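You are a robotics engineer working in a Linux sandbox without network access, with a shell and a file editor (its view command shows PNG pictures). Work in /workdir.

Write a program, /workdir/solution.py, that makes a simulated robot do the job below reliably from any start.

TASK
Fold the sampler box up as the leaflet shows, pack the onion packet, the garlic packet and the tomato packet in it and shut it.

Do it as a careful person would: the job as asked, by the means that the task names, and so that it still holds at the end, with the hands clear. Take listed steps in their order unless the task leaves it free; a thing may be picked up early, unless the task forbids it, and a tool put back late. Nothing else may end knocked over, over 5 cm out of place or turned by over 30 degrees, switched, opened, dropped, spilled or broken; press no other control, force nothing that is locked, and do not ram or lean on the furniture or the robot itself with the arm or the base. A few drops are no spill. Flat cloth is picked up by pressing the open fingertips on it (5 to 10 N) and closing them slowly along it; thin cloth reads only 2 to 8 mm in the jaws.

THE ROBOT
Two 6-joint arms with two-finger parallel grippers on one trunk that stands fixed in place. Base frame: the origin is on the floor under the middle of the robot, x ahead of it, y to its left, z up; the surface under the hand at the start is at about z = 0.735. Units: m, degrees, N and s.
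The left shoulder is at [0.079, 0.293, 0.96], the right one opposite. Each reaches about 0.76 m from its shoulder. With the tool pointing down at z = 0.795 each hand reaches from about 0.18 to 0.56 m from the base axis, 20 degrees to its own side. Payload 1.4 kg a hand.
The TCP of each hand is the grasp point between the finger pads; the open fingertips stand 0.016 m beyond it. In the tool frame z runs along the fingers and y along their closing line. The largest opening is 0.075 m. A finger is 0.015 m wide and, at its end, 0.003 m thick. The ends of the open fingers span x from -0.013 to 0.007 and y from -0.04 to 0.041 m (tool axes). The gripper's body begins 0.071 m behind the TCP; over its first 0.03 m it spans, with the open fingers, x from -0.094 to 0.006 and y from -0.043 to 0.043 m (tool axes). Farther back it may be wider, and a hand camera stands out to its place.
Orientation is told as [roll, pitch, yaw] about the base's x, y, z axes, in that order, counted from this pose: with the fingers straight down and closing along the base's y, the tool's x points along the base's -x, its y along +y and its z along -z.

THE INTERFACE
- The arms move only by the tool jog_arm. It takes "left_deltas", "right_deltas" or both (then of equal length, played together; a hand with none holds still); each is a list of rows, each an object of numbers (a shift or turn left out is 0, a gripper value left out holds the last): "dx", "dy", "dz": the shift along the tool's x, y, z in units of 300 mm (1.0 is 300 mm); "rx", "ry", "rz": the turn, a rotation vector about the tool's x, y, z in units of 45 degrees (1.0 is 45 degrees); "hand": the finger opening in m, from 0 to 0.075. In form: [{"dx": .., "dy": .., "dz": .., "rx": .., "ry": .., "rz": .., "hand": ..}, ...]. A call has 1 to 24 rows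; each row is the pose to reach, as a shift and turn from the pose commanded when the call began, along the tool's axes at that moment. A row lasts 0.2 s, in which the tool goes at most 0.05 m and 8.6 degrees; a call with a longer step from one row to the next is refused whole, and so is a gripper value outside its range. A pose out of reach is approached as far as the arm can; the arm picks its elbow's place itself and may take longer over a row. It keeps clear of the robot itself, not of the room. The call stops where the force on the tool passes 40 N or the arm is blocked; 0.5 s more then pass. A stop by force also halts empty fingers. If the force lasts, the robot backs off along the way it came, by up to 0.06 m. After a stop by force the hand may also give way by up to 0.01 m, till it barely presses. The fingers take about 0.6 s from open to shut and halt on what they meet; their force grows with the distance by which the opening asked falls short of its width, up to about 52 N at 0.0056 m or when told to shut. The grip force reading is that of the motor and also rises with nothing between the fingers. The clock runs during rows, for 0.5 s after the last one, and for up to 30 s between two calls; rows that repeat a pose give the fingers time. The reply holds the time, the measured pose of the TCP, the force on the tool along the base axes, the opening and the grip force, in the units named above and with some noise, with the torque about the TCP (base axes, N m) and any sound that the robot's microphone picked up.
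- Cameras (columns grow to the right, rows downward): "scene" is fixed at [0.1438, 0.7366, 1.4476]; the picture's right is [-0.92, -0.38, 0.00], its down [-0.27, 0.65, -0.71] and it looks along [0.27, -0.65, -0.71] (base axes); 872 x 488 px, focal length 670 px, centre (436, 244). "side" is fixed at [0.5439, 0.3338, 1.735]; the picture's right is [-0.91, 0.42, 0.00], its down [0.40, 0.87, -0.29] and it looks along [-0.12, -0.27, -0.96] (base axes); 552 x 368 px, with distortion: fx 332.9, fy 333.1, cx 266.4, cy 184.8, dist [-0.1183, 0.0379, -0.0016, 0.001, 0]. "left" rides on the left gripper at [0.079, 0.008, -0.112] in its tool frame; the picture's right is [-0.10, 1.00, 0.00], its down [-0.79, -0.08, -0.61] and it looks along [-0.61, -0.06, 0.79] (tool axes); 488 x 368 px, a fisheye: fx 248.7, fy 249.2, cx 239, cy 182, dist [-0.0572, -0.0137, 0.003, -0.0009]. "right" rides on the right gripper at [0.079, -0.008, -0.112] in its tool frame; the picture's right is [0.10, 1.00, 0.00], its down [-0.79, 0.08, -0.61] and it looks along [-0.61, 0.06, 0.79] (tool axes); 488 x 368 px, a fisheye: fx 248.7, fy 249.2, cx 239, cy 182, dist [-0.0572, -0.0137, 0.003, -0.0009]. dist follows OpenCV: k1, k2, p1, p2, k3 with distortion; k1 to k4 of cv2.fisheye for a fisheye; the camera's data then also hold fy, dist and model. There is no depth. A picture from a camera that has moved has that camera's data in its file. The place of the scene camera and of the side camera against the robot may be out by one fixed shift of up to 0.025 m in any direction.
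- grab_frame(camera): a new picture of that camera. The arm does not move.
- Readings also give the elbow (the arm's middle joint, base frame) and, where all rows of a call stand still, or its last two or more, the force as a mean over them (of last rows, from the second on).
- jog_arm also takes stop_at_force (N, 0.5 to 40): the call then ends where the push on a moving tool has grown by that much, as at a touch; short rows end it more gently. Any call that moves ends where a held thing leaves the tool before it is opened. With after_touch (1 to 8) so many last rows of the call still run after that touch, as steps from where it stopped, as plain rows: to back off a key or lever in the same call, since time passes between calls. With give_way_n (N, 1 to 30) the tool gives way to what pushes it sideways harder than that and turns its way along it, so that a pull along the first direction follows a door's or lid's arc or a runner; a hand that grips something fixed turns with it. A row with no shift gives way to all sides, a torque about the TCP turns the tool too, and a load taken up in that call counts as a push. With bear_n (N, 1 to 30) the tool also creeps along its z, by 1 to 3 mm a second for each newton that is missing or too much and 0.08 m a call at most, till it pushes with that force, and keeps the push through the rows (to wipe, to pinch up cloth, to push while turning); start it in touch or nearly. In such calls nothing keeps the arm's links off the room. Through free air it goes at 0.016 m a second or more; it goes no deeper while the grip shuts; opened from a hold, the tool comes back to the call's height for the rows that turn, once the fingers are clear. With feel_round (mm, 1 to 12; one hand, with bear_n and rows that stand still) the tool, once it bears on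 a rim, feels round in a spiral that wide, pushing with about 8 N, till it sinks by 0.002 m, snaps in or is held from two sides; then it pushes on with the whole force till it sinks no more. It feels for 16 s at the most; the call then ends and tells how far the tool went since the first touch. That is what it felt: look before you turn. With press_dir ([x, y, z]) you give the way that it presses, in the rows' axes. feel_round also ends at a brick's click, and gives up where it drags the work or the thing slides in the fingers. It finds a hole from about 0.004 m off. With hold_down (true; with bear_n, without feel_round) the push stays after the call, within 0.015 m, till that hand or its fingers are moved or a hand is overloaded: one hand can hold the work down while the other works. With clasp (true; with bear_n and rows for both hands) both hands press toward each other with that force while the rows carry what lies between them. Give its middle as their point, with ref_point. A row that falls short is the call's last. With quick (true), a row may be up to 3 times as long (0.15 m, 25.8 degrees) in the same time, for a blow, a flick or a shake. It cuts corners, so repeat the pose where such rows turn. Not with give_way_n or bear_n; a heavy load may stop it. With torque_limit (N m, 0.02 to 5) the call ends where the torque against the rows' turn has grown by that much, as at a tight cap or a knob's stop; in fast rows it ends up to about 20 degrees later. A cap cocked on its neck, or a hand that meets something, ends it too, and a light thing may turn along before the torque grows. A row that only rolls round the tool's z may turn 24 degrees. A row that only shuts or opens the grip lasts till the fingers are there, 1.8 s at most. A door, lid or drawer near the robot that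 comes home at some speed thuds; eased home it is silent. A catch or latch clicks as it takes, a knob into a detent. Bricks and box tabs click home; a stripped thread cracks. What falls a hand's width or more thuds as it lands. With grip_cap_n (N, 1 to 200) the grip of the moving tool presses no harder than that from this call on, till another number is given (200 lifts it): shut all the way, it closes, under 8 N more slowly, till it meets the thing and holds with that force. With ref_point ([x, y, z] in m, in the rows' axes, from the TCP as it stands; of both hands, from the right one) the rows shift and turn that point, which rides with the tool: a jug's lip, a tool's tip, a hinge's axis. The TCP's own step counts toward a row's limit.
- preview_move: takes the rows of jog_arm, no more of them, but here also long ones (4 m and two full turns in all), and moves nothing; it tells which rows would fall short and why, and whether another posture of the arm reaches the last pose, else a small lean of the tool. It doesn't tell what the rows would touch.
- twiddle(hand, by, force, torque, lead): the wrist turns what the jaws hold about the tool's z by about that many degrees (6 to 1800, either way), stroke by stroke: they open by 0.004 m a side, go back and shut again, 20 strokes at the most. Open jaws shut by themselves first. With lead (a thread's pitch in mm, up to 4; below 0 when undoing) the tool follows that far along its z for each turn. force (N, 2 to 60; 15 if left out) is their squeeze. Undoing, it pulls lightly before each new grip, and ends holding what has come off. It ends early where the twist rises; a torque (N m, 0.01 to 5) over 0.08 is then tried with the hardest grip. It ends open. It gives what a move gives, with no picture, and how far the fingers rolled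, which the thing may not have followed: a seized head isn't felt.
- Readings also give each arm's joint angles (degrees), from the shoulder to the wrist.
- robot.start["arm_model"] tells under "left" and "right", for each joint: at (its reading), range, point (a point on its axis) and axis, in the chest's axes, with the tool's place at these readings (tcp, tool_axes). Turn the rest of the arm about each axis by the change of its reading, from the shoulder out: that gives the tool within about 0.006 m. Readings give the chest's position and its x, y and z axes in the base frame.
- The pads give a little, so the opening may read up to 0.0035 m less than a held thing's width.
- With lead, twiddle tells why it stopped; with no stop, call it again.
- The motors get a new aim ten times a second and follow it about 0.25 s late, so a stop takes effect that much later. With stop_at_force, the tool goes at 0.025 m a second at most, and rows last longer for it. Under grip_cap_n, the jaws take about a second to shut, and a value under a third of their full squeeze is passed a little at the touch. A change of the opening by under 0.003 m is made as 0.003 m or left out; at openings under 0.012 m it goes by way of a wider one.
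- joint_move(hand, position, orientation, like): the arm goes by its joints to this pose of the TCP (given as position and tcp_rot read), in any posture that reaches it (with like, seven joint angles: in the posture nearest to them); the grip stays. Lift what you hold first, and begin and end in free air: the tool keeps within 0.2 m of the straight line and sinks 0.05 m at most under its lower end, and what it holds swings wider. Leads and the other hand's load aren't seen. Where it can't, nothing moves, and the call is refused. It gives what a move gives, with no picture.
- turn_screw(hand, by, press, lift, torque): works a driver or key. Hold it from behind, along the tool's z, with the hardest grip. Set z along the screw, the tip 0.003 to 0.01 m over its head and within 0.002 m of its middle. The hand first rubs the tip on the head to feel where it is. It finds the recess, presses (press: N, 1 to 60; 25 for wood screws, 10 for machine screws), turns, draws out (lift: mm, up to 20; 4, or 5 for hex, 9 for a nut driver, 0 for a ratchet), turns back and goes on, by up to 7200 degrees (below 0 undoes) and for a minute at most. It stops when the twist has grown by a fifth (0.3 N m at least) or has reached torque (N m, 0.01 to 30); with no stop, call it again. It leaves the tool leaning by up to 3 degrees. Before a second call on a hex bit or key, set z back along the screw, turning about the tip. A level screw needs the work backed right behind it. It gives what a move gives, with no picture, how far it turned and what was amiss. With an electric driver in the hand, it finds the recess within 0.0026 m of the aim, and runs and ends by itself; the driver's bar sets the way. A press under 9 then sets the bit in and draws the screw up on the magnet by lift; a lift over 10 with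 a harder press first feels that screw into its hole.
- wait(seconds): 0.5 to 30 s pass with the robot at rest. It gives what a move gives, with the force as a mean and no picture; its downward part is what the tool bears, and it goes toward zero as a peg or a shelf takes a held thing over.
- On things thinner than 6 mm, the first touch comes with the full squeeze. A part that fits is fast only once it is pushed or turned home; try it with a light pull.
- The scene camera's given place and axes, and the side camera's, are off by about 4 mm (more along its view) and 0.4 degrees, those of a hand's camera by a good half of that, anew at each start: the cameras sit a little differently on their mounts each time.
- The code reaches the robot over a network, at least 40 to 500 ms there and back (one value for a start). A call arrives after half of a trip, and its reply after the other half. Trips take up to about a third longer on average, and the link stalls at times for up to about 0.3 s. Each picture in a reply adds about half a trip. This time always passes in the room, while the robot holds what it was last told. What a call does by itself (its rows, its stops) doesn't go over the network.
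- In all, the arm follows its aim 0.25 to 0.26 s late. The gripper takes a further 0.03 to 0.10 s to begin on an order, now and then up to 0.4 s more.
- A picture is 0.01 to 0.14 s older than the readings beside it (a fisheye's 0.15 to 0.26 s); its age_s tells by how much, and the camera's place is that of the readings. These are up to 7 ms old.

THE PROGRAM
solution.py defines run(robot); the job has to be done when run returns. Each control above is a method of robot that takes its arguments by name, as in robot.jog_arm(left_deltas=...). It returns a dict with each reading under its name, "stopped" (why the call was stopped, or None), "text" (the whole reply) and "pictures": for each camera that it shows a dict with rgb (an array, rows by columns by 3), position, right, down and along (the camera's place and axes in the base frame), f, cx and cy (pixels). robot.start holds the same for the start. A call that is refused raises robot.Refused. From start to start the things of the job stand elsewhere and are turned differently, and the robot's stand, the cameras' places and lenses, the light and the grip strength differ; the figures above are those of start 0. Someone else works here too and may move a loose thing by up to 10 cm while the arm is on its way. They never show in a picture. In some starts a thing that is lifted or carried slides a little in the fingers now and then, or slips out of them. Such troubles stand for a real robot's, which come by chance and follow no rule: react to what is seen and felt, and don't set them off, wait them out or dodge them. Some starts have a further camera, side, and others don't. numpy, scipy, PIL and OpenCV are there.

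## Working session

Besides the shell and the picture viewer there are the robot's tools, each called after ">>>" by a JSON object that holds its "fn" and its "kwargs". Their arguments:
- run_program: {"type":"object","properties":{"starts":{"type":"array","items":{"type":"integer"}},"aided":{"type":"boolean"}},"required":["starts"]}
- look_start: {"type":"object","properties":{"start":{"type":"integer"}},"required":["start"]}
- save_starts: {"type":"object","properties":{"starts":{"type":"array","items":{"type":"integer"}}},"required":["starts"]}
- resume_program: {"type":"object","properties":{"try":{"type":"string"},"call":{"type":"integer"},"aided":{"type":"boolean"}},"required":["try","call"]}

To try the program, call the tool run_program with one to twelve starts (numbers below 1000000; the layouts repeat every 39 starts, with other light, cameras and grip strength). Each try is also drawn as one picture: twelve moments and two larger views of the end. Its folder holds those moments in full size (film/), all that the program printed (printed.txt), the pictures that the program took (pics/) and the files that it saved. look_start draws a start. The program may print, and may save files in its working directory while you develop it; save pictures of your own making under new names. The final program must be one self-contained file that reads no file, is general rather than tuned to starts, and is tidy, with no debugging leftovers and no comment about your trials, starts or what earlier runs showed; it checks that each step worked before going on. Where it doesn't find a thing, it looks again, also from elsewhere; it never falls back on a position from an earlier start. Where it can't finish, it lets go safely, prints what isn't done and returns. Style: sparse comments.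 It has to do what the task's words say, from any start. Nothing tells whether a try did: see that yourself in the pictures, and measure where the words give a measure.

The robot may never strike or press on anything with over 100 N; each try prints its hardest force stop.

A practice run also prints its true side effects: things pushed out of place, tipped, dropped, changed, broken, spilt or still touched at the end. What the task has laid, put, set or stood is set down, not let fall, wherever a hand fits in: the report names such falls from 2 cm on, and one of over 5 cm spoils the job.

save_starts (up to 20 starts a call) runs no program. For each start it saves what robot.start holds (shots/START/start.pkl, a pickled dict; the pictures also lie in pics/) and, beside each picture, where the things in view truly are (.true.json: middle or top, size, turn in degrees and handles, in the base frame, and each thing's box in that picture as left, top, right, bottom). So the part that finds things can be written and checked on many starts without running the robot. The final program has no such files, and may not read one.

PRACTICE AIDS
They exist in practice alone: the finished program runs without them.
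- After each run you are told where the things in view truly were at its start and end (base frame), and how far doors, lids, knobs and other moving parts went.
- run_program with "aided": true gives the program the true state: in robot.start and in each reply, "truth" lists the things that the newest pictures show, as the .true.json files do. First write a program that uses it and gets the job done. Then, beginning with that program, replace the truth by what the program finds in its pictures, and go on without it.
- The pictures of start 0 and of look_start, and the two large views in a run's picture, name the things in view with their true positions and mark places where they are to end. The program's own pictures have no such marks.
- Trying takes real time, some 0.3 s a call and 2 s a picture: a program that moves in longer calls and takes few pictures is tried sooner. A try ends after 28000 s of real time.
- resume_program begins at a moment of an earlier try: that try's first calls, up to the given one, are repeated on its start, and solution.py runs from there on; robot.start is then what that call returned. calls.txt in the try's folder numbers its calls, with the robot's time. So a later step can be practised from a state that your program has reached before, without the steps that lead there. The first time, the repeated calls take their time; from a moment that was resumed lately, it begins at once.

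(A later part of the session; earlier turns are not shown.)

```bash
cd /workdir/dev; cat f_crew.py g_job.py devlib.py x1.py m0.py
```

```text
# ---------------------------------------------------------------- getting about

def facing(arm, point):
    """Axes over a point with y toward the arm's foot and z up."""
    y = unit(np.r_[arm.points[0, :2] - point[:2], 0])
    return pose(np.column_stack([np.cross(y, EZ), y, EZ]), point)


class Crew:
    """Both hands at the table: where things are, and how the arms get about between them."""

    def __init__(self, robot):
        self.rig = Rig(robot)
        self.arms = self.rig.arms
        self.box = self.table = self.packets = self.laden = None
        self.extra = np.zeros(3)
        self.parks = {h: pose(rot(EZ, s * 5) @ DOWN, (0.3, s * 0.33, TABLE + 0.24)) for h, s in zip(HANDS, (1, -1))}

    def room_for(self, hand, T, jaw):
        """Clearance of a hand in free air, from the table's things and from the card."""
        spare, spheres = limb(self.arms[hand], T, jaw)
        low = np.minimum((spheres[..., 9:, :] @ [0, 0, 1, -1]).min(-1) - TABLE - 0.03, (spare - 3) / 800)
        if self.table:
            low = np.minimum(low, self.table.overhead(spheres))
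        if hand == self.laden:
            low = np.minimum(low, off_card(self.box, carry(T, mm(0, 0, 16)[None]), 0.06))
        return low if self.box is None else np.minimum(low, hand_off_card(self.box, T, jaw) - 0.008)

    def travel(self, speed=0.25, **goals):
        """Bring hands to Ways in free air, round each other and over the card."""
        stations, jaws = [], []
        for h, arm in self.arms.items():
            way = goals.get(h) or Way(arm.goal, arm.jaw)
            via = [shifted(T, 0.09 * EZ) for T in (arm.goal, way.T)] + [self.parks[h]]
            q, spare, _ = posture(arm, np.array(via))
            end = arm.reaching(way.T, posture(arm, way.T)[0]) if h in goals else arm.q_goal
            stations.append([arm.q_goal, end] + [v - arm.offset for v in q[spare > 0]])
            jaws.append(max(arm.opening, way.jaw))
        legs = {}

        def leg(k, i, j):
            if (k, i, j) not in legs:
                arm = self.arms[HANDS[k]]
                T = np.array([arm.fk(q + arm.offset) for q in np.linspace(stations[k][i], stations[k][j], 14)])
                room = self.room_for(HANDS[k], T, jaws[k])
                legs[k, i, j] = limb(arm, T, jaws[k])[1], room.min() >= min(0, room[0], room[-1]) - 0.002
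            return legs[k, i, j]
        queue, done = [(0, [(0, 0)])], set()
        while queue:
            cost, route = heapq.heappop(queue)
            if route[-1] in done:
                continue
            if len(route) > 1:
                (A, free_a), (B, free_b) = (leg(k, route[-2][k], route[-1][k]) for k in (0, 1))
                between = apart(A, B)
                if not (free_a and free_b and between.min() >= min(0.03, between[0], between[-1]) - 0.003):
                    continue
            if route[-1] == (1, 1):
                break
            done.add(route[-1])
            for node in np.ndindex(len(stations[0]), len(stations[1])):
                length = [np.abs(stations[k][node[k]] - stations[k][route[-1][k]]).max() for k in (0, 1)]
                heapq.heappush(queue, (cost + 0.1 + max(length) + 0.2 * sum(length), route + [node]))
        else:
            raise Trouble('no clear way for the arms')
        steps = {h: [] for h in HANDS}
        for arm in self.arms.values():
            arm.lag = LAG.copy()
        for a, b in zip(route, route[1:]):
            span = max(np.abs((stations[k][b[k]] - stations[k][a[k]]) * [0.5, 0.5, 0.4, 0.3, 0.3, 0.3]).max() for k in (0, 1))
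            s = np.linspace(0, 1, int(span / speed * 7) + 3)[1:]
            for k, h in enumerate(HANDS):
                jaw = goals[h].grip if h in goals else self.arms[h].jaw
                steps[h] += [(stations[k][a[k]] + (stations[k][b[k]] - stations[k][a[k]]) * u, jaw, np.zeros(6))
                             for u in s + 0.6 * s * (1 - s) * (2 * s - 1)]
        self.rig.follow(steps)

    def viewpoint(self, hand, point, roll=0, height=0.17, lean=(0, 0), avoid=None):
        """A pose in easy reach from which a hand's camera has the point well in its picture."""
        arm = self.arms[hand]
        frame = facing(arm, point)
        options = []
        for back in np.arange(0, 0.4, 0.02):
            for out in (0, 12, 24):
                R = leaning(frame, 90 + roll, lean[0] + out, lean[1])
                T = pose(R, point + height * EZ + (back + 0.3 * height - 0.03) * frame[:3, 1])
                options.append((back + out / 300, T))
        T = np.array([T for _, T in options])
        spare, spheres = limb(arm, T, 0.075)
        score = np.minimum(spare, 12) / 20 - [c for c, _ in options] + 10 * np.minimum(self.room_for(hand, T, 0.075), 0)
        if avoid is not None:
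            score += 20 * np.minimum(apart(spheres, avoid) - 0.05, 0)
        return Way(T[score.argmax()], 0.075)

    def survey(self):
        """Find the blank, and take from views of it how the arms and cameras truly stand."""
        rig = self.rig
        for h, arm in self.arms.items():
            rig.jump(h, shifted(arm.tool, 0.01 * EZ))
        near = [rig.picture(h) for h in HANDS]
        self.travel(**{h: Way(self.parks[h], 0.075) for h in HANDS})
        cams = [rig.picture(c) for c in rig.cameras]
        box, score = locate(near + cams, Box.lying(0.4, 0.1, 0), range(-180, 180, 6), 0.6)
        self.box = box
        middle = carry(box.T, mm(0, 50, 0))
        for h in HANDS:
            for roll, height, lean in ((0, 0.2, (0, 0)), (70, 0.13, (5, 15)), (-70, 0.13, (5, -15)), (0, 0.11, (20, 0))):
                park = self.parks[other(h)]
                view = self.viewpoint(h, middle, roll, height, lean, limb(self.arms[other(h)], park, 0.075)[1])
                self.travel(**{h: view, other(h): Way(park, 0.075)})
                cams.append(rig.picture(h))
        box, _ = fit(cams, box, reaches=(24, 16, 10, 6, 4, 3, 2, 2), sway=(0.0015, 0.005), arms=list(self.arms.values()))
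        rig.places = {c: cam.T for c, cam in zip(rig.cameras, cams)}
        self.box = box
        self.packets = {name: find_packet(cams, name, (0.48, -0.15), 0.36, 0.004)[0] for name in PACKETS}
        self.packets = {name: self.seek(name) for name in PACKETS}
        self.table = map_table(cams, box, self.packets.values())

    def gaze(self, point, roll=0, height=0.16, hands=HANDS):
        """Pictures of a point from the hand that is nearer to it, or from both."""
        goals, avoid = {h: Way(self.parks[h], 0.075) for h in HANDS}, None
        for h in sorted(hands, key=lambda h: np.linalg.norm(self.arms[h].points[0] - point)):
            if len(hands) == 1:
                avoid = limb(self.arms[other(h)], self.parks[other(h)], 0.075)[1]
            view = self.viewpoint(h, point, roll, height, avoid=avoid)
            spheres = limb(self.arms[h], view.T, 0.075)[1]
            if avoid is None or apart(spheres, avoid) > 0.04:
                goals[h], avoid = view, spheres
        with contextlib.suppress(Trouble):
            self.travel(**goals)
        return [self.rig.picture(h) for h in hands]

    def seek(self, name):
        """Where a packet lies: looked for where it was, then all over the table from several places."""
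        spots = [self.packets[name][:3, 3], self.box.T[:3, 3], *(np.array([0.45, y, TABLE]) for y in (-0.3, -0.1, 0.1, 0.3))]
        for spot in spots:
            cams = self.gaze(spot, hands=['left' if spot[1] > 0.05 else 'right'])
            packet, score = find_packet(cams, name, spot, 0.16)
            if score > 0.45:
                return packet
        raise Trouble('the %s packet is not to be seen' % name)

    def look(self, hands=HANDS):
        cams = [self.rig.picture(c) for c in (*hands, 'scene')]
        self.box, agree = fit(cams, self.box, reaches=(16, 10, 6, 4, 3, 2))
        return cams

    def measure(self, spans):
        """Find the box anew, with the creases that may have moved within their spans."""
        cams = [self.rig.picture(c) for c in HANDS]
        cams += self.gaze(self.box.cloud(list(spans) or ['floor']).mean(0) * [1, 1, 0] + TABLE * EZ)
        cams += [self.rig.picture(c) for c in self.rig.cameras]
        self.box = read_box(cams, self.box, spans)

    def approach(self, task):
        """Bring the hands over the start of the best stroke, and aim it by a last look."""
        tried = 0
        for _ in range(6):
            place = self.box.place
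            options = task.options(self, place, 4)[tried:]
            if not options:
                break
            _, hand, i, hold = options[0]
            G, first = planar(place), task.strokes[i][0][0]
            helper = Way(self.parks[other(hand)], 0.075) if hold is None else Way(shifted(G @ hold, 0.06 * EZ))
            self.travel(**{hand: first.moved(G).free(0.045 * EZ), other(hand): helper})
            self.look(hands=[hand])
            d, a = gap(G, planar(self.box.place))
            if d + a / 300 > 0.02:
                continue
            G, paths = planar(self.box.place), []
            for leg in task.strokes[i]:
                paths.append({hand: [way.moved(G) for way in leg]})
                if hold is not None:
                    paths[-1][other(hand)] = [task.holds.beside(hold, way).moved(G) for way in leg]
            whole = {h: [way for path in paths for way in path[h]] for h in paths[0]}
            if self.rig.allowed(**{h: ways[::len(ways) // 25 + 1] for h, ways in whole.items()}):
                return hand, task.strokes[i], paths
            tried += 1
        raise Trouble('no way to get at the %s' % task.name)

    def perform(self, task):
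        hand, legs, paths = self.approach(task)
        self.rig.move(**legs[0].options, **{h: [ways[0] if h == hand else ways[0].free(0.012 * EZ)] for h, ways in paths[0].items()})
        for h, (way,) in paths[0].items():
            self.arms[h].learn()
            if h != hand:
                self.rig.move(0.08, **{h: [way.but(force=0.2 * way.force, speed=0.015), way]})
        for leg, path in zip(legs[1:], paths[1:]):
            self.run(hand, leg, path)
        self.rig.move(0.12, **{h: [ways[-1].free(z * EZ) for z in ((0.015, 0.035) if h == hand else (0, 0.06))] for h, ways in paths[-1].items()})
        return hand

    def run(self, hand, leg, path):
        arm, last = self.arms[hand], path[hand][-1]
        if leg.unless and leg.unless[0] < arm.opening < leg.unless[1]:
            return
        self.extra = self.extra * (1 if leg.firm else 0)
        self.rig.move(**{'speed': 0.06, **leg.options, **path, hand: [w.but(force=w.force + self.extra) for w in path[hand]]})
        for _ in range(4 if leg.firm else 0):
            short = (carry(last.T, last.at) - carry(arm.tool, last.at))[2]
            if short > -0.003:
                break
            self.extra = np.clip(self.extra + 190 * short * EZ, -leg.firm, leg.firm)
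            self.rig.move(0.04, **{hand: [last.but(force=last.force + self.extra)]})
        if leg.rest:
            self.rig.rest(leg.rest)
        if leg.finds and not leg.finds[0] < arm.opening < leg.finds[1]:
            raise Trouble('the %s hand missed its grip' % hand)

    def recover(self):
        """Open both hands, draw them off whatever they touch, and make sure of their commanded poses."""
        for h, arm in self.arms.items():
            for step in range(5):
                low = arm.tool[2, 3] < TABLE + 0.13
                with contextlib.suppress(Trouble):
                    if low and step == 0 and 0.0015 < arm.opening < 0.07:
                        self.rig.move(0.08, squeeze=200, **{h: [Way(arm.tool, min(arm.opening + 0.02 + 0.05 * (arm.opening > 0.014), 0.075))] * 2})
                    elif low and step:
                        self.rig.move(0.08, **{h: [Way(arm.tool, arm.jaw).back(0.04)]})
        for _ in range(3):
            with contextlib.suppress(Trouble):
                self.travel(**{h: Way(self.parks[h], 0.075) for h in HANDS})
                break
        for h, arm in self.arms.items():
            if not arm.synced:
                self.rig.jump(h, shifted(arm.tool, 0.01 * EZ))

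    def slide(self, target):
        """Bring the box to a place, or a part of the way there; tells whether there was a way."""
        route = route_to(self.table, self.box, target)
        for count in (9, 7, 5, 3) if route is not None else ():
            task = slide_task(self.box, route[:count])
            if task.options(self, self.box.place):
                hand = self.perform(task)
                self.box = Box.lying(*route[count - 1], self.box.angles)
                self.measure({})
                return count
        return 0

    def prepare(self, tasks):
        """The task that goes best, after the box has been brought to where one goes well."""
        if not tasks:
            raise Trouble('it is out of reach')
        for good in (0.9, 1.3, 1.8, 2.5):
            best = min(tasks, key=lambda task: task.cost(self, self.box.place))
            if best.cost(self, self.box.place) < good:
                break
            for target in stations(self, tasks)[:12]:
                if np.abs(shift_to(self.box.place, target) * [1, 1, 0.003]).max() > 0.012 and self.slide(target):
                    break
        return best


# ---------------------------------------------------------------- the job

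EARS = [name for name in NAMES if 'ear' in name]
WINGS = [name for name in NAMES if 'wing' in name]
LOCKED = {**dict.fromkeys(STANDING, 90), 'wall top': 80, 'inner wall': 100}


class Job(Crew):
    def attempt(self, tasks, spans):
        """Do whichever of the tasks goes best and see what came of it; spans(name) tells what that may have moved."""
        task = None
        try:
            task = self.prepare(tasks)
            self.perform(task)
            done = True
        except Trouble as trouble:
            self.snag, done = trouble, False
            self.recover()
        self.measure(spans(task.name) if task else {})
        return done

    def bend(self, goals, make, spans, tries):
        """Work on creases until each of them rests beyond its goal."""
        for left in range(tries, -1, -1):
            todo = [name for name, goal in goals.items() if self.bend_of(name) < goal]
            if not todo:
                return
            if left:
                self.attempt([make(name) for name in todo], spans)
        raise Trouble('the %s will not stay folded' % todo[0])

    def bend_of(self, name):
        return self.box.slope(name) if name == 'inner wall' else self.box.angles[name]

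    def upward(self, name):
        return {name: (max(self.box.angles[name] - 15, -5), 110)}

    def fold_sides(self):
        self.bend({'left side': 80, 'right side': 80}, lambda name: nip_task(self.box, name, 160), self.upward, 14)

    def fold_ears(self, names=EARS, back=60):
        self.bend({name: 60 if 'front' in name else back for name in names}, lambda name: ear_task(self.box, name, 135 if 'front' in name else 170),
                  lambda name: {PANELS[name].parent: (65, 95), **self.upward(name)}, 3 * len(names))

    def lock_front(self):
        self.bend({'inner wall': 55}, lambda name: nip_task(self.box, name, 138), lambda name: self.upward('wall top'), 8)
        sides = {'left side': (65, 95), 'right side': (65, 95)}
        for _ in range(6):
            if self.box.angles['front wall'] < 28:
                self.attempt([lift_task(self.box)], lambda name: {**sides, 'front wall': (0, 70), 'wall top': (10, 80)})
                continue
            try:
                self.perform(self.prepare([roll_task(self.box)]))
            except Trouble as trouble:
                self.snag = trouble
                self.recover()
                self.measure({**sides, 'front wall': (20, 95), 'wall top': (10, 100), 'inner wall': (0, 110)})
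                continue
            self.box = self.box.bent(LOCKED)
            self.measure({})
            for _ in range(3):
                self.attempt([click_task(self.box)], lambda name: {})
                if self.rig.clicks:
                    self.box = self.box.bent(dict.fromkeys(FRONT, 90))
                    return
        raise Trouble('the front wall is not locked')

    def fold_lid_edges(self):
        self.bend({**dict.fromkeys(WINGS, 85), 'lid flap': 52}, lambda name: nip_task(self.box, name, 105 if name == 'lid flap' else 170), self.upward, 14)

    def raise_back(self):
        self.bend({'back wall': 36}, lambda name: back_task(self.box), lambda name: {'back wall': (0, 70), 'lid': (-10, 25)}, 6)

    def in_box(self, packet):
        x, y, _ = carry(inv(self.box.T), packet[:3, 3])
        return abs(x) < 0.08 and abs(y) < 0.04

    def take(self, name, task):
        """Grip a packet and lift it; tells whether it is in the hand."""
        hand, packet = task.hands[0], self.packets[name]
        self.travel(**{hand: Way(shifted(packet @ task.take, 0.07 * EZ), 0.073), other(hand): Way(self.parks[other(hand)], 0.075)})
        found, score = find_packet([self.rig.picture(hand)], name, packet[:3, 3], 0.04, 0.0015)
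        if score < 0.4 or gap(found, packet)[0] > 0.025 or gap(found, packet)[1] > 12:
            return False
        way = Way(found @ task.take, 0.073)
        self.rig.move(0.08, **{hand: [way.free(0.03 * EZ)]})
        self.arms[hand].learn()
        self.rig.move(0.05, **{hand: [way]})
        way = way.but(jaw=0.052, order=0)
        self.rig.move(squeeze=10, **{hand: [way]})
        self.rig.rest(0.5)
        if not 0.045 < self.arms[hand].opening < 0.058:
            raise Trouble('the %s hand missed the %s packet' % (hand, name))
        self.rig.move(0.08, **{hand: [way.free(0.09 * EZ)]})
        return True

    def pack(self):
        for name, slot in zip(PACKETS, (-57, 57, 0)):
            for _ in range(5):
                self.packets[name] = self.seek(name)
                if self.in_box(self.packets[name]):
                    break
                try:
                    task = self.prepare(pack_tasks(self, self.packets[name], slot))
                    if self.take(name, task):
                        self.laden = task.hands[0]
                        self.perform(task)
                        self.packets[name] = shifted(self.box.T, self.box.T[:3, 0] * slot / 1000)
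                except Trouble as trouble:
                    self.snag = trouble
                    self.recover()
                self.laden = None
            else:
                raise Trouble('the %s packet is not in the box' % name)

    def shut(self):
        self.attempt([shut_task(self.box)], lambda name: {'back wall': (30, 95), 'lid': (0, 100)})

    def steps(self):
        return [self.survey, self.fold_sides, self.fold_ears, self.lock_front, lambda: self.fold_ears([n for n in EARS if 'back' in n], 86),
                self.fold_lid_edges, self.raise_back, self.pack, self.shut]


import pickle,builtins,time,zlib
SHORT={'left side':'LS','right side':'RS','left back ear':'LB','right back ear':'RB','left front ear':'LF','right front ear':'RF','front wall':'F','wall top':'T','inner wall':'I','back wall':'B','lid':'L','left lid wing':'LW','right lid wing':'RW','lid flap':'P'}
TRUTH={};FRESH=[]
I=lambda v:','.join(str(int(round(x))) for x in v)
def tangles(): return {n:TRUTH['sampler box '+n]['now'] for n in SHORT if 'sampler box '+n in TRUTH}
def tbox():
    t=TRUTH['sampler box'];return Box.lying(*t['centre'][:2],t['yaw'],{**dict.fromkeys(SHORT,0.),**tangles()})
def astr(a): return ' '.join(f'{SHORT[k]}{round(v)}'+'?'*('sampler box '+k not in FRESH) for k,v in a.items() if abs(v)>=1)
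def show(rig,tag,hands=HANDS):
    b=TRUTH.get('sampler box')
    print(tag,astr(tangles()),'|',b and I(list(np.array(b['centre'])*1000)+[b['yaw'],b['tilt']]),*['%s e%s'%(h[0].upper(),I((rig.arms[h].tool-rig.arms[h].goal)[:3,3]*1000)) for h in hands])
LOG=[];CAMS=[];CREW=[]
_init=Crew.__init__
def init(self,robot):
    _init(self,robot);CREW[:]=[self]
Crew.__init__=init
_take=Rig.take
def take(self,reply):
    r=_take(self,reply)
    TRUTH.update({t['name']:t for t in reply.get('truth',[])});FRESH[:]=[t['name'] for t in reply.get('truth',[])]
    LOG.append(dict(r={k:v for k,v in reply.items() if k not in('pictures',)},arms={h:dict(q=a.q,qc=a.q_cmd,qg=a.q_goal,way=a.way,w=a.wrench,tool=a.tool,goal=a.goal,jaw=a.jaw) for h,a in self.arms.items()},box=CREW and CREW[0].box and (CREW[0].box.place.tolist(),{k:float(v) for k,v in CREW[0].box.angles.items()})))
    return r
Rig.take=take
_picture=Rig.picture
def picture(self,camera):
    c=_picture(self,camera)
    CAMS.append(dict(name=camera,T=c.T.copy(),links=c.links,mount=getattr(c,'mount',None),truth=dict(TRUTH),t=self.reply['t']))
    return c
Rig.picture=picture
LOGF=open('log.txt','w')
def print(*a,**k):
    builtins.print(*a,file=LOGF,flush=True,**k)
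def run(robot):
    import traceback
    np.set_printoptions(precision=1,suppress=True,linewidth=200)
    TRUTH.update({t['name']:t for t in robot.start.get('truth',[])})
    try: main(robot)
    except Exception: print(traceback.format_exc()[-900:])
    finally: pickle.dump((dict(robot.start,pictures=None),LOG,CAMS,MEAS),open('log.pkl','wb'))
def resume(robot,live=False):
    crew=Job(robot);d=STATES[min(STATES,key=lambda t:abs(t-robot.start['t']))]
    if TRUTH: TRUTH.update({**d['truth'],**TRUTH})
    crew.rig.reply=robot.start;crew.before=tangles()
    for h,arm in crew.arms.items(): arm.offset,arm.seat=np.array(d[h][0]),np.array(d[h][1])
    crew.rig.places={k:np.array(v) for k,v in d['places'].items()};crew.box=Box.lying(*d['place'],d['angles']);crew.packets={k:np.array(v) for k,v in d['packets'].items()};crew.rig.clicks=d['clicks']
    tall=np.arange(260)[:,None]>=np.array(d['tall'])[None];crew.table=Table(d['edge'],np.unpackbits(np.frombuffer(zlib.decompress(d['low']),np.uint8)).reshape(260,400)>0,tall)
    for h,arm in crew.arms.items():
        a=d['arms'][h];arm.q_cmd,arm.q_goal,arm.way,arm.wrench=(np.array(a[k]) for k in ('qc','qg','way','w'));arm.cmd=arm.fk(arm.q_cmd);arm.synced=True;arm.jaw=a['jaw'] or (arm.opening>.02)*arm.opening
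    mark(crew,'r')
    return crew
def mark(crew,tag):
    d={h:(a.offset.tolist(),a.seat.tolist()) for h,a in crew.arms.items()};d.update(places={k:v.tolist() for k,v in crew.rig.places.items()},place=crew.box.place.tolist(),angles={k:float(v) for k,v in crew.box.angles.items()})
    t=crew.table;d.update(packets={k:v.tolist() for k,v in crew.packets.items()},clicks=crew.rig.clicks,edge=float(t.edge),tall=(260-t.tall.sum(0)).tolist(),low=zlib.compress(np.packbits(t.room==0).tobytes()))
    open('state_%s.py'%tag,'w').write('STATE=%r\n'%d);print('mark',tag,'t',crew.rig.reply['t'])
_approach=Crew.approach
def approach(crew,task):
    t0=time.process_time();hand,legs,paths=r=_approach(crew,task);Rb=crew.box.T[:3,:3];T=paths[1][hand][0].T;hold=paths[0].get(other(hand),[None])[0];crew.before=tangles()
    print('>',task.name,hand,'z',I(T[:3,2]@Rb*100),'x',I(T[:3,0]@Rb*100),'hold',hold and I(carry(inv(crew.box.T)@hold.T,TIP)*1000),'err',I(shift_to(tbox().place,crew.box.place)*[1e3,1e3,1]) if TRUTH else '','t',crew.rig.reply['t'],'cpu %.1f'%(time.process_time()-t0))
    return r
Crew.approach=approach
_run=Crew.run;VERBOSE=[0]
def run_leg(crew,hand,leg,path):
    n=len(LOG)
    try: _run(crew,hand,leg,path)
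    finally:
        arm,w,Rb=crew.arms[hand],path[hand][-1],crew.box.T[:3,:3];now=tangles()
        snd=[l for e in LOG[n:] for l in e['r']['text'].splitlines() if 'heard' in l]
        if VERBOSE[0] or snd: print('   jaw %.1f/%.1f'%(arm.opening*1e3,w.jaw*1e3),'e',I((carry(arm.tool,w.at)-carry(w.T,w.at))@Rb*1e3),'F',I(arm.force@Rb),'x',I(crew.extra@Rb),'lag',round(gap(arm.seen,arm.cmd)[0]*1e3),astr({k:v for k,v in now.items() if abs(v-crew.before.get(k,0))>2}),*snd,*(['aid e',I((carry(crew.arms[other(hand)].tool,TIP)-carry(path[other(hand)][-1].T,TIP))@Rb*1e3),'box',I((tbox().T[:3,3]-crew.box.T[:3,3])@Rb*1e3),TRUTH['sampler box']['tilt']] if leg[-1].aid else []))
Crew.run=run_leg
_slide=Crew.slide
def slide_(crew,target):
    v=VERBOSE[0];VERBOSE[0]=0;r=_slide(crew,target);VERBOSE[0]=v
    if r: print('  slid',r,I(target*[1e3,1e3,1]),'->',I(crew.box.place*[1e3,1e3,1]))
    return r
Crew.slide=slide_

CHEAT=[0];MEAS=[]
_measure=Job.measure
def measure(crew,spans,*a,**k):
    n=len(CAMS);before=crew.box;t0=time.process_time();_measure(crew,spans,*a,**k);b=crew.box
    MEAS.append(dict(cams=list(range(n,len(CAMS))),place=before.place,angles=before.angles,spans=spans,got=b.angles,truth=dict(TRUTH),t=crew.rig.reply['t']))
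    if not TRUTH: return print('  =',' '.join('%s%.0f'%(SHORT[k],b.angles[k]) for k in spans),I(b.place*[1e3,1e3,1]))
    t=tbox();bad={k:v for k,v in t.angles.items() if abs(v-b.angles[k])>6}
    print('  =',' '.join('%s%.0f/%.0f'%(SHORT[k],b.angles[k],t.angles[k]) for k in spans),'| off:',' '.join('%s%.0f/%.0f'%(SHORT[k],b.angles[k],v) for k,v in bad.items() if k not in spans),'|',I(t.place*[1e3,1e3,1]),'err',I(shift_to(t.place,b.place)*[1e3,1e3,1]),'tilt',TRUTH['sampler box']['tilt'],'cpu %.1f'%(time.process_time()-t0))
    if CHEAT[0]: crew.box=b.bent(bad)
Job.measure=measure
_recover=Job.recover
def recover(crew):
    print('!',str(getattr(crew,'snag',''))[:120],astr(tangles()));_recover(crew)
Job.recover=recover
def tpacket(n):
    t=TRUTH[n+' packet'];return pose(rot(EZ,t['yaw']),np.array(t['centre'])-.01*EZ)
_seek=Job.seek
def seek(crew,n):
    r=_seek(crew,n)
    if TRUTH: print('  seen',n,I(carry(inv(crew.box.T),r[:3,3])*1e3),'true',I(carry(inv(tbox().T),tpacket(n)[:3,3])*1e3),round(wrap(TRUTH[n+' packet']['yaw']-tbox().place[2])),TRUTH[n+' packet']['tilt'])
    return r
Job.seek=seek
def chain(crew,first=0,last=99):
    for i,step in list(enumerate(crew.steps()))[first:last]:
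        step();mark(crew,str(i))
    crew.recover();crew.rig.rest(10);crew.rig.picture('scene');TRUTH and show(crew.rig,'end',[])
def main(robot):
    crew=resume(robot);VERBOSE[0]=1
    try: crew.perform(crew.prepare([shut_task(crew.box)]))
    except Trouble as e: crew.snag=e;crew.recover()
    crew.measure({});crew.rig.rest(10);print(astr(tangles()))
def main(robot):
    CHEAT[0]=1;chain(Job(robot))
```

>>> {"fn": "resume_program", "kwargs": {"try": "064_start0", "call": 1005, "aided": true}}

```text
start 0: the program ran to its end; ended at 1624 s after 30 calls; force stops 0; side effects: sb tray was pushed out of place; sampler lid is still touched; picture: runs/069_start0/film.png
truly, at the start (base frame, m): sampler box middle [0.281, 0.179, 0.736], turned -93.0 degrees; onion packet middle [0.278, -0.117, 0.751], turned 18.0 degrees; sampler box inside top [0.283, 0.179, 0.738], turned -93.0 degrees; garlic packet middle [0.36, -0.085, 0.751], turned 21.0 degrees; tomato packet middle [0.442, -0.053, 0.751], turned 24.0 degrees; sampler box back wall middle [0.374, 0.174, 0.736], turned to -0.0 degrees (shut 90.0, open 0.0); packet tray middle [0.36, -0.085, 0.74], turned -69.0 degrees; sampler box left back ear middle [0.38, 0.293, 0.736], turned to 0.0 degrees (shut 90.0, open 0.0); sampler box lid middle [0.461, 0.169, 0.736], turned to -0.0 degrees (shut 90.0, open 0.0); sampler box left side middle [0.288, 0.299, 0.736], turned to 0.0 degrees (shut 90.0, open 0.0); sampler box right back ear middle [0.366, 0.054, 0.736], turned to 0.0 degrees (shut 90.0, open 0.0); sampler box left lid wing middle [0.47, 0.278, 0.736], turned to 0.0 degrees (shut 90.0, open 0.0); sampler box right side middle [0.274, 0.059, 0.736], turned to 0.0 degrees (shut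 90.0, open 0.0); sampler box front wall middle [0.188, 0.184, 0.736], turned to -0.0 degrees (shut 90.0, open 0.0); sampler box right lid wing middle [0.458, 0.059, 0.736], turned to 0.0 degrees (shut 90.0, open 0.0); sampler box wall top middle [0.161, 0.186, 0.736], turned to -0.0 degrees (shut 90.0, open 0.0)
truly, at the end (base frame, m): sampler box middle [0.393, 0.106, 0.736], turned 30.0 degrees; onion packet middle [0.34, 0.083, 0.748], turned 31.0 degrees; sampler box inside top [0.392, 0.107, 0.738], turned 30.0 degrees; garlic packet middle [0.434, 0.152, 0.748], turned 29.0 degrees; tomato packet middle [0.384, 0.121, 0.748], turned 32.0 degrees; sampler box lid flap middle [0.4, 0.095, 0.886], turned to 36.7 degrees (shut 90.0, open 0.0); sampler box lid middle [0.371, 0.145, 0.831], turned to 58.6 degrees (shut 90.0, open 0.0); sampler box right lid wing middle [0.457, 0.177, 0.822], turned to 93.5 degrees (shut 90.0, open 0.0); sampler box left lid wing middle [0.299, 0.086, 0.822], turned to 90.9 degrees (shut 90.0, open 0.0); sampler box back wall middle [0.355, 0.173, 0.759], turned to 69.8 degrees (shut 90.0, open 0.0); sampler box wall top middle [0.426, 0.049, 0.784], turned to 89.6 degrees (shut 90.0, open 0.0); sampler box left back ear middle [0.3, 0.127, 0.76], turned to 90.2 degrees (shut 90.0, open 0.0); sampler box right back ear middle [0.421, 0.198, 0.76], turned to 88.5 degrees (shut 90.0, open 0.0); sampler box left side middle [0.309, 0.057, 0.76], turned to 89.2 degrees (shut 90.0, open 0.0); sampler box inner wall middle [0.424, 0.052, 0.76], turned to 89.5 degrees (shut 90.0, open 0.0); sampler box right side middle [0.477, 0.154, 0.76], turned to 90.4 degrees (shut 90.0, open 0.0)
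truly, parts that move: sampler box back wall turns from 90 (shut) to 0 (open) degrees: -0 at the start, -2.6 to 90.6 on the way, 69.8 at the end; sampler box left back ear turns from 90 (shut) to 0 (open) degrees: 0 at the start, -21.2 to 163.3 on the way, 90.2 at the end; sampler box lid turns from 90 (shut) to 0 (open) degrees: -0 at the start, -4.6 to 87.2 on the way, 58.6 at the end; sampler box left side turns from 90 (shut) to 0 (open) degrees: 0 at the start, 0 to 145.7 on the way, 89.2 at the end; sampler box right back ear turns from 90 (shut) to 0 (open) degrees: 0 at the start, -26.1 to 158.1 on the way, 88.5 at the end; sampler box left lid wing turns from 90 (shut) to 0 (open) degrees: 0 at the start, 0 to 161.3 on the way, 90.9 at the end; sampler box right side turns from 90 (shut) to 0 (open) degrees: 0 at the start, 0 to 147.5 on the way, 90.4 at the end; sampler box front wall turns from 90 (shut) to 0 (open) degrees: -0 at the start, -0.3 to 90.5 on the way, 89.4 at the end
```

```bash
cd /workdir/dev; cut -c1-190 ../runs/069_start0/log.txt; cat b_box.py | sed -n 1,294p
```

```text
mark r t 1556.2
> lid left z -23,-33,-91 x -97,8,21 hold 1,-79,31 err -13,4,0 t 1562.3 cpu 0.3
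   jaw 74.5/75.0 e 1,0,0 F -1,2,3 x 0,0,0 lag 7 
   jaw 74.7/75.0 e -1,0,1 F 0,0,5 x 0,0,0 lag 7 RB90 B90 L43
   jaw 74.9/75.0 e 1,-2,3 F 0,1,7 x 0,0,0 lag 13 RB90 B90 L54
   jaw 65.0/66.0 e 1,-1,1 F 0,2,-2 x 0,0,0 lag 7 RB90 B90 L54 aid e 1,2,-2 box 9,-11,0 0
   jaw 65.0/66.0 e 3,-3,1 F 0,2,-2 x 0,0,0 lag 12 RB90 B90 L68 aid e -4,2,-5 box 9,-9,0 0
   jaw 65.3/66.0 e 4,-2,-1 F 1,8,-1 x 0,0,0 lag 31 RB89 B86 L78 P75 aid e -3,2,0 box 9,-9,0 0
   jaw 65.3/66.0 e 4,-2,-1 F 0,8,0 x 0,0,0 lag 30 RB89 B86 L78 P77 aid e -2,7,19 box 9,-9,0 0
   jaw 62.3/63.0 e 3,5,3 F -4,16,10 x 0,0,0 lag 27 RB89 B86 L78 P77 aid e -2,7,19 box 9,-9,0 0
   jaw 73.1/75.0 e 3,1,-2 F -4,4,7 x 0,0,0 lag 20 RB90 B90 L84 P49 aid e 1,2,1 box 10,-11,0 0
   jaw 73.1/75.0 e 3,2,2 F -3,5,13 x 0,0,0 lag 35 RB90 B90 L85 P37 aid e 0,2,1 box 10,-11,0 0
   jaw 73.4/75.0 e 3,4,-2 F -1,4,19 x 0,0,0 lag 65 RB90 B90 L87 P16 aid e 1,2,2 box 10,-11,0 0
   jaw 72.7/75.0 e -1,1,-1 F 4,-3,-2 x 0,0,0 lag 7 RB89 B82 L63 P36 aid e 1,2,2 box 9,-11,0 0
  =  | off: B39/70 L-0/59 P62/37 | 393,106,30 err -15,26,3 tilt 0 cpu 0.4
LS89 RS90 LB90 RB88 LF90? RF90? F89? T90 I90 B70 L59 LW91 RW94 P37


# ---------------------------------------------------------------- the box

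HALF = 0.0015
SIDES = {'left': -1, 'right': 1}
FRONT = ['inner wall', 'wall top', 'front wall']
STANDING = FRONT + ['left front ear', 'right front ear', 'left side', 'right side']


class Panel:
    """A convex piece of the blank. Box axes: x to its right side, y to its lid, origin in the floor's middle."""

    def __init__(self, outline, parent=None, hinge=(0, 0), out=(0, 1)):
        V = np.array(outline, float) / 1000
        if np.sum(V[:, 0] * np.roll(V[:, 1], -1) - V[:, 1] * np.roll(V[:, 0], -1)) < 0:
            V = V[::-1]
        self.V = np.c_[V, np.zeros(len(V))]
        self.normals = np.cross(unit(np.roll(self.V, -1, 0) - self.V), EZ)
        self.bounds = (self.normals * self.V).sum(1)
        self.parent, self.hinge, self.out = parent, mm(*hinge, 0), np.array([*out, 0.0])
        self.axis = np.cross(self.out, EZ)
        self.depth = ((self.V - self.hinge) @ self.out).max()
        points, normals = [], []
        for a, b, n in zip(self.V, np.roll(self.V, -1, 0), self.normals):
            count = int(np.linalg.norm(b - a) / 0.005)
            points += [a + (b - a) * (k + 0.5) / count for k in range(count)]
            normals += [n] * count
        self.rim, self.rim_normals = np.array(points), np.array(normals)
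        grid = np.mgrid[-0.15:0.15:0.012, -0.18:0.29:0.012, 0:1].reshape(3, -1).T
        self.cloud = np.vstack([self.V, self.rim, grid[self.outside(grid) < -0.004]])

    def outside(self, P):
        return (P @ self.normals.T - self.bounds).max(-1)


def both(half):
    return half + [(-x, y) for x, y in half[::-1]]


def blank():
    panels = {
        'floor': Panel(both([(96.5, -69), (96.5, 69)])),
        'front wall': Panel(both([(96.5, -116), (96.5, -69)]), 'floor', (0, -69), (0, -1)),
        'wall top': Panel(both([(94, -123), (94, -116)]), 'front wall', (0, -116), (0, -1)),
        'inner wall': Panel(both([(91, -168), (93.5, -123)]), 'wall top', (0, -123), (0, -1)),
        'back wall': Panel(both([(96.5, 69), (96.5, 116)]), 'floor', (0, 69)),
        'lid': Panel(both([(92.3, 116), (92.3, 244)]), 'back wall', (0, 116)),
        'lid flap': Panel(both([(86.5, 244), (76, 282.5)]), 'lid', (0, 244)),
    }
    for side, s in SIDES.items():
        def add(name, outline, parent, hinge, out):
            panels[side + name] = Panel([(s * x, y) for x, y in outline], parent, (s * hinge[0], hinge[1]), (s * out[0], out[1]))
        add(' side', [(96.5, -65.7), (143.5, -65.7), (143.5, 65.7), (96.5, 65.7)], 'floor', (96.5, 0), (1, 0))
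        add(' front ear', [(99.5, -65.7), (141.5, -65.7), (141.5, -105), (131, -125), (99.5, -125)], side + ' side', (120, -65.7), (0, -1))
        add(' back ear', [(99.5, 65.7), (141.5, 65.7), (141.5, 99), (131, 119), (99.5, 119)], side + ' side', (120, 65.7), (0, 1))
        add(' lid wing', [(92.3, 237), (131, 221), (131, 165), (122, 147), (112, 135), (103, 127), (92.3, 122)], 'lid', (92.3, 190), (1, 0))
    return panels


PANELS = blank()
NAMES = list(PANELS)
RIM = np.vstack([p.rim for p in PANELS.values()])
RIM_NORMALS = np.vstack([p.rim_normals for p in PANELS.values()])
RIM_OWNER = np.concatenate([[i] * len(p.rim) for i, p in enumerate(PANELS.values())])
TABS = (np.abs(np.abs(RIM[:, 0]) - 0.0525) < 0.018) & (RIM[:, 1] < -0.1679)
RIM[TABS, 1] -= 0.003


def lineage(name):
    return [] if name is None else [name] + lineage(PANELS[name].parent)


MOVED_BY = {n: np.array([n in lineage(m) for m in NAMES]) for n in NAMES}


class Box:
    """Where the box lies and how far each crease is bent, in degrees."""

    def __init__(self, T, angles=None):
        self.T, self.angles = T, dict(angles or dict.fromkeys(NAMES[1:], 0.0))
        self.frames = {'floor': T}
        for name in NAMES[1:]:
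            p = PANELS[name]
            self.frames[name] = self.frames[p.parent] @ about(p.hinge, p.axis, self.angles[name])
        self.stack = np.array([self.frames[n] for n in NAMES])

    @staticmethod
    def lying(x, y, yaw, angles=None):
        return Box(pose(rot(EZ, yaw), (x, y, TABLE + HALF)), angles)

    @property
    def place(self):
        return np.array([*self.T[:2, 3], np.degrees(np.arctan2(self.T[1, 0], self.T[0, 0]))])

    @property
    def home(self):
        """The same box at the origin, where strokes are laid out."""
        return Box.lying(0, 0, 0, self.angles)

    def slope(self, name):
        return sum(self.angles.get(n, 0) for n in lineage(name))

    def bent(self, changes):
        return Box(self.T, {**self.angles, **changes})

    def crease(self, name):
        """Axes at a crease, fixed to the parent: x along it, y out over the unbent panel, z up from it."""
        p = PANELS[name]
        return self.frames[p.parent] @ pose(np.column_stack([p.axis, p.out, EZ]), p.hinge)

    def cloud(self, names=NAMES):
        return np.vstack([carry(self.frames[n], PANELS[n].cloud) for n in names])

    def cast(self, eye, P):
        """How far beyond each point the ray from the eye meets each panel, inf for a miss."""
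        rays = P - eye
        length = np.linalg.norm(rays, axis=1)
        hits = np.full((len(NAMES), len(P)), np.inf)
        for i, name in enumerate(NAMES):
            F = self.frames[name]
            o, d = (eye - F[:3, 3]) @ F[:3, :3], rays @ F[:3, :3]
            s = -o[2] / np.where(np.abs(d[:, 2]) < 1e-9, 1e-9, d[:, 2])
            met = (s > 0) & (PANELS[name].outside(o + s[:, None] * d) < 0.0005)
            hits[i, met] = ((s - 1) * length)[met]
        return hits


# ---------------------------------------------------------------- seeing the box

class Edges:
    """The edges of the box that a camera should see, and what its picture has across them."""

    def __init__(self, cam, box, only=None):
        pick = np.ones(len(RIM), bool) if only is None else only[RIM_OWNER]
        owner, eye = RIM_OWNER[pick], cam.T[:3, 3]
        F = box.stack[owner]
        P = np.einsum('nij,nj->ni', F[:, :3, :3], RIM[pick]) + F[:, :3, 3]
        out, face = np.einsum('nij,nj->ni', F[:, :3, :3], RIM_NORMALS[pick]), F[:, :3, 2]
        along = np.cross(face, out)
        across = unit(np.cross(along, P - eye))
        across *= np.sign((across * out).sum(1))[:, None]
        P = P + face * (HALF * np.sign((across * face).sum(1)))[:, None]
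        far = np.linalg.norm(P - eye, axis=1)
        u = cam.project(P)
        t = cam.project(P + along * 1e-3) - u
        n = unit(t[:, ::-1] * [1, -1])
        n *= np.sign(((cam.project(P + across * 1e-3) - u) * n).sum(1))[:, None]
        own = np.arange(len(NAMES))[:, None] == owner
        front = np.where(own, np.inf, box.cast(eye, P)).min(0)
        step = np.maximum(far * 3.5 / cam.lens['f'], 0.004)
        behind = np.where(own, np.inf, box.cast(eye, P + across * step[:, None])).min(0)
        stepped = (behind > 0.012) & (P[:, 2] > TABLE + 0.01)
        keep = (front > -0.004) & (np.isinf(behind) | stepped) & cam.inside(u)
        keep &= np.linalg.norm(t, axis=1) > 0.2 * cam.lens['f'] * 1e-3 / far
        self.cam, self.P, self.u, self.n = cam, P[keep], u[keep], n[keep]
        self.owner, self.free = owner[keep], np.isinf(behind)[keep]

    def search(self, reach):
        """For each edge point the offset in pixels of the best edge within reach, its strength, and if it is in view."""
        s = np.arange(-reach - 1.5, reach + 1.6, 0.5)
        at = self.u[:, None] + s[None, :, None] * self.n[:, None]
        warm, light = (map_coordinates(layer, [at[..., 1], at[..., 0]], order=1) for layer in self.cam.layers())
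        clear = np.minimum(light[:, :-6], light[:, 6:]) > self.cam.dark
        colour = (warm[:, 1:-5] - warm[:, 5:-1]) / 0.2
        shade = np.abs(light[:, 2:-4] - light[:, 4:-2]) / 0.1 * (np.minimum(warm[:, :-6], warm[:, 6:]) > self.cam.neutral + 0.25)
        response = np.where(self.free[:, None], colour, shade) * clear
        best = (response * (1 - 0.3 * (s[3:-3] / (reach + 1)) ** 2)).argmax(1)
        rows, k = np.arange(len(best)), np.clip(best, 1, response.shape[1] - 2)
        a, b, c = response[rows, k - 1], response[rows, k], response[rows, k + 1]
        fine = np.clip(0.5 * (a - c) / np.minimum(a - 2 * b + c, -1e-6), -1, 1)
        return s[3:-3][k] + 0.5 * fine, response[rows, best], clear[:, clear.shape[1] // 2]

    def rates(self):
        """Pixels across each edge per metre of motion of its point."""
        return np.stack([((self.cam.project(self.P + e * 1e-4) - self.u) * self.n).sum(1) / 1e-4 for e in np.eye(3)], 1)


def support(cams, box, only=None, reach=1.5):
    """Evidence for a state of the box: edges found where they should be, less those missing in plain view."""
    found = seen = 0
    for cam in cams:
        edges = Edges(cam, box, only)
        if len(edges.u):
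            _, strength, clear = edges.search(reach)
            weight = np.where(edges.free, 1, 0.6) * clear
            found, seen = found + (weight * np.clip(strength, 0, 1)).sum(), seen + weight.sum()
    return found, seen


def fit(cams, box, loose=(), reaches=(8, 5, 3, 2), sway=(0.002, 0.007), arms=(), slide=0.02):
    """Refine the box's place and its loose creases, and the joint offsets and camera seats of `arms`.
    Each hand camera may also be out by about `sway` (m, rad). Gives the box and the edge points that agree."""
    n = 3 + len(loose)
    spread = [slide, slide, slide * 6] + [0.2] * len(loose)
    for cam in cams:
        spread += np.repeat((0.015, 0.007) if cam.arm is None and arms else sway, 3).tolist()
    spread += ([0.03] * 6 + [0.002] * 3 + [0.004] * 3) * len(arms)
    prior, total, agree = 1 / np.array(spread) ** 2, np.zeros(len(spread)), np.zeros(len(NAMES))
    twists, first = np.zeros((len(cams), 6, len(prior))), n + 6 * len(cams)
    for i, cam in enumerate(cams):
        twists[i, :, n + 6 * i:n + 6 * i + 6] = np.eye(6)
        if cam.arm in arms:
            (T, J), k = cam.arm.fk(cam.q + cam.arm.offset, True), first + 12 * arms.index(cam.arm)
            R = T[:3, :3]
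            twists[i, :, k:k + 12] = np.c_[J, np.block([[R, R @ skew(cam.mount[:3, 3])], [0 * R, R]])]
    for reach in reaches:
        rows, offsets, weights, owners = [], [], [], []
        for cam, twist in zip(cams, twists):
            edges = Edges(cam, box)
            if not len(edges.u):
                continue
            offset, strength, _ = edges.search(reach)
            g = edges.rates()
            A = -np.c_[g, np.cross(edges.P - cam.pivot(), g)] @ twist
            A[:, :2], A[:, 2] = g[:, :2], (g * np.cross(EZ, edges.P - box.T[:3, 3])).sum(1)
            for k, name in enumerate(loose):
                C = box.crease(name)
                A[:, 3 + k] = (g * np.cross(C[:3, 0], edges.P - C[:3, 3])).sum(1) * MOVED_BY[name][edges.owner]
            rows.append(A)
            offsets.append(offset)
            weights.append((strength > 0.5) * np.where(edges.free, 1, 0.25))
            owners.append(edges.owner)
        if not rows:
            break
        A, y, w0, owner = np.vstack(rows), np.concatenate(offsets), np.concatenate(weights), np.concatenate(owners)
        w = w0
        for scale in np.geomspace(reach, max(0.7, reach / 5), 6):
            x = np.linalg.solve(A.T @ (A * w[:, None]) + np.diag(prior), A.T @ (w * y) - prior * total)
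            w = w0 / (1 + ((y - A @ x) / scale) ** 2) ** 2
        total += x
        agree = np.bincount(owner[w > 0.3 * w0 + 1e-9], minlength=len(NAMES))
        angles = {**box.angles, **{name: box.angles[name] + np.degrees(x[3 + k]) for k, name in enumerate(loose)}}
        box = Box.lying(*(box.place + [x[0], x[1], np.degrees(x[2])]), angles)
        for cam, twist in zip(cams, twists):
            d, p = twist @ x, cam.pivot()
            cam.T = pose(expm(d[3:]), p + d[:3] - expm(d[3:]) @ p) @ cam.T
    for i, arm in enumerate(arms):
        d = total[first + 12 * i:first + 12 * i + 12]
        p = next(cam.mount[:3, 3] for cam in cams if cam.arm is arm)
        arm.offset, arm.seat = arm.offset + d[:6], pose(expm(d[9:]), p + d[6:9] - expm(d[9:]) @ p) @ arm.seat
    return box, agree


def sweep(cams, box, name, low, high, step=2.5):
    """The angle of one crease that the pictures bear out best, and the evidence for it."""
    scores = []
    for angle in np.arange(low, high + 0.1, step):
        found, seen = support(cams, box.bent({name: angle}), MOVED_BY[name], 2)
        scores.append((found - 0.45 * seen, angle))
    score, angle = max(scores)
    return float(angle), score


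def read_box(cams, box, spans):
    box, _ = fit(cams, box, reaches=(24, 16, 10, 6, 4, 3))
    for name, (low, high) in spans.items():
        box = box.bent({name: sweep(cams, box, name, low, high)[0]})
    return fit(cams, box, list(spans), reaches=(5, 3, 2))[0]


class Plan:
    """The table top as seen from above, 4 mm to the cell."""
    CELL, X0, Y0 = 0.004, -0.05, -0.75
    X, Y = np.meshgrid(X0 + CELL * np.arange(260), Y0 + CELL * np.arange(400), indexing='ij')
    POINTS = np.stack([X, Y, 0 * X + TABLE], -1)

    @classmethod
    def cells(cls, P):
        return (np.asarray(P)[..., :2] - [cls.X0, cls.Y0]) / cls.CELL


def locate(cams, box, yaws, radius):
    """Coarse search for the card's outline within a radius of where the box is thought to be."""
    maps = []
    for cam in cams:
        valid, warm = cam.sample(Plan.POINTS, cam.layers()[0])
        maps.append(np.pad(np.clip((warm - cam.neutral - 0.33) / 0.12, -1, 1) * valid, 90).astype(np.float32))
    near = np.hypot(Plan.X - box.T[0, 3], Plan.Y - box.T[1, 3]) < radius
    best = (-np.inf, box)
    for yaw in yaws:
        tried, score = Box.lying(*box.place[:2], yaw, box.angles), 0
        for cam, brown in zip(cams, maps):
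            eye, shape = cam.T[:3, 3], np.zeros((181, 181), np.uint8)
            for name in NAMES:
                V = carry(tried.frames[name], PANELS[name].V)
                V = eye + (V - eye) * ((eye[2] - TABLE) / np.maximum(eye[2] - V[:, 2], 0.03))[:, None]
                cv2.fillConvexPoly(shape, np.int32(((V - tried.T[:3, 3])[:, 1::-1] / Plan.CELL + 90) * 16), 1, shift=4)
            ring = cv2.dilate(shape, np.ones((11, 11), np.uint8)) - shape
            score = score + cv2.matchTemplate(brown, shape.astype(np.float32) - 1.5 * ring.astype(np.float32), cv2.TM_CCORR) / shape.sum()
        i = np.unravel_index(np.where(near, score, -9).argmax(), near.shape)
        if score[i] > best[0]:
            best = (score[i], Box.lying(Plan.X[i], Plan.Y[i], yaw, box.angles))
    return best[1], best[0]
```

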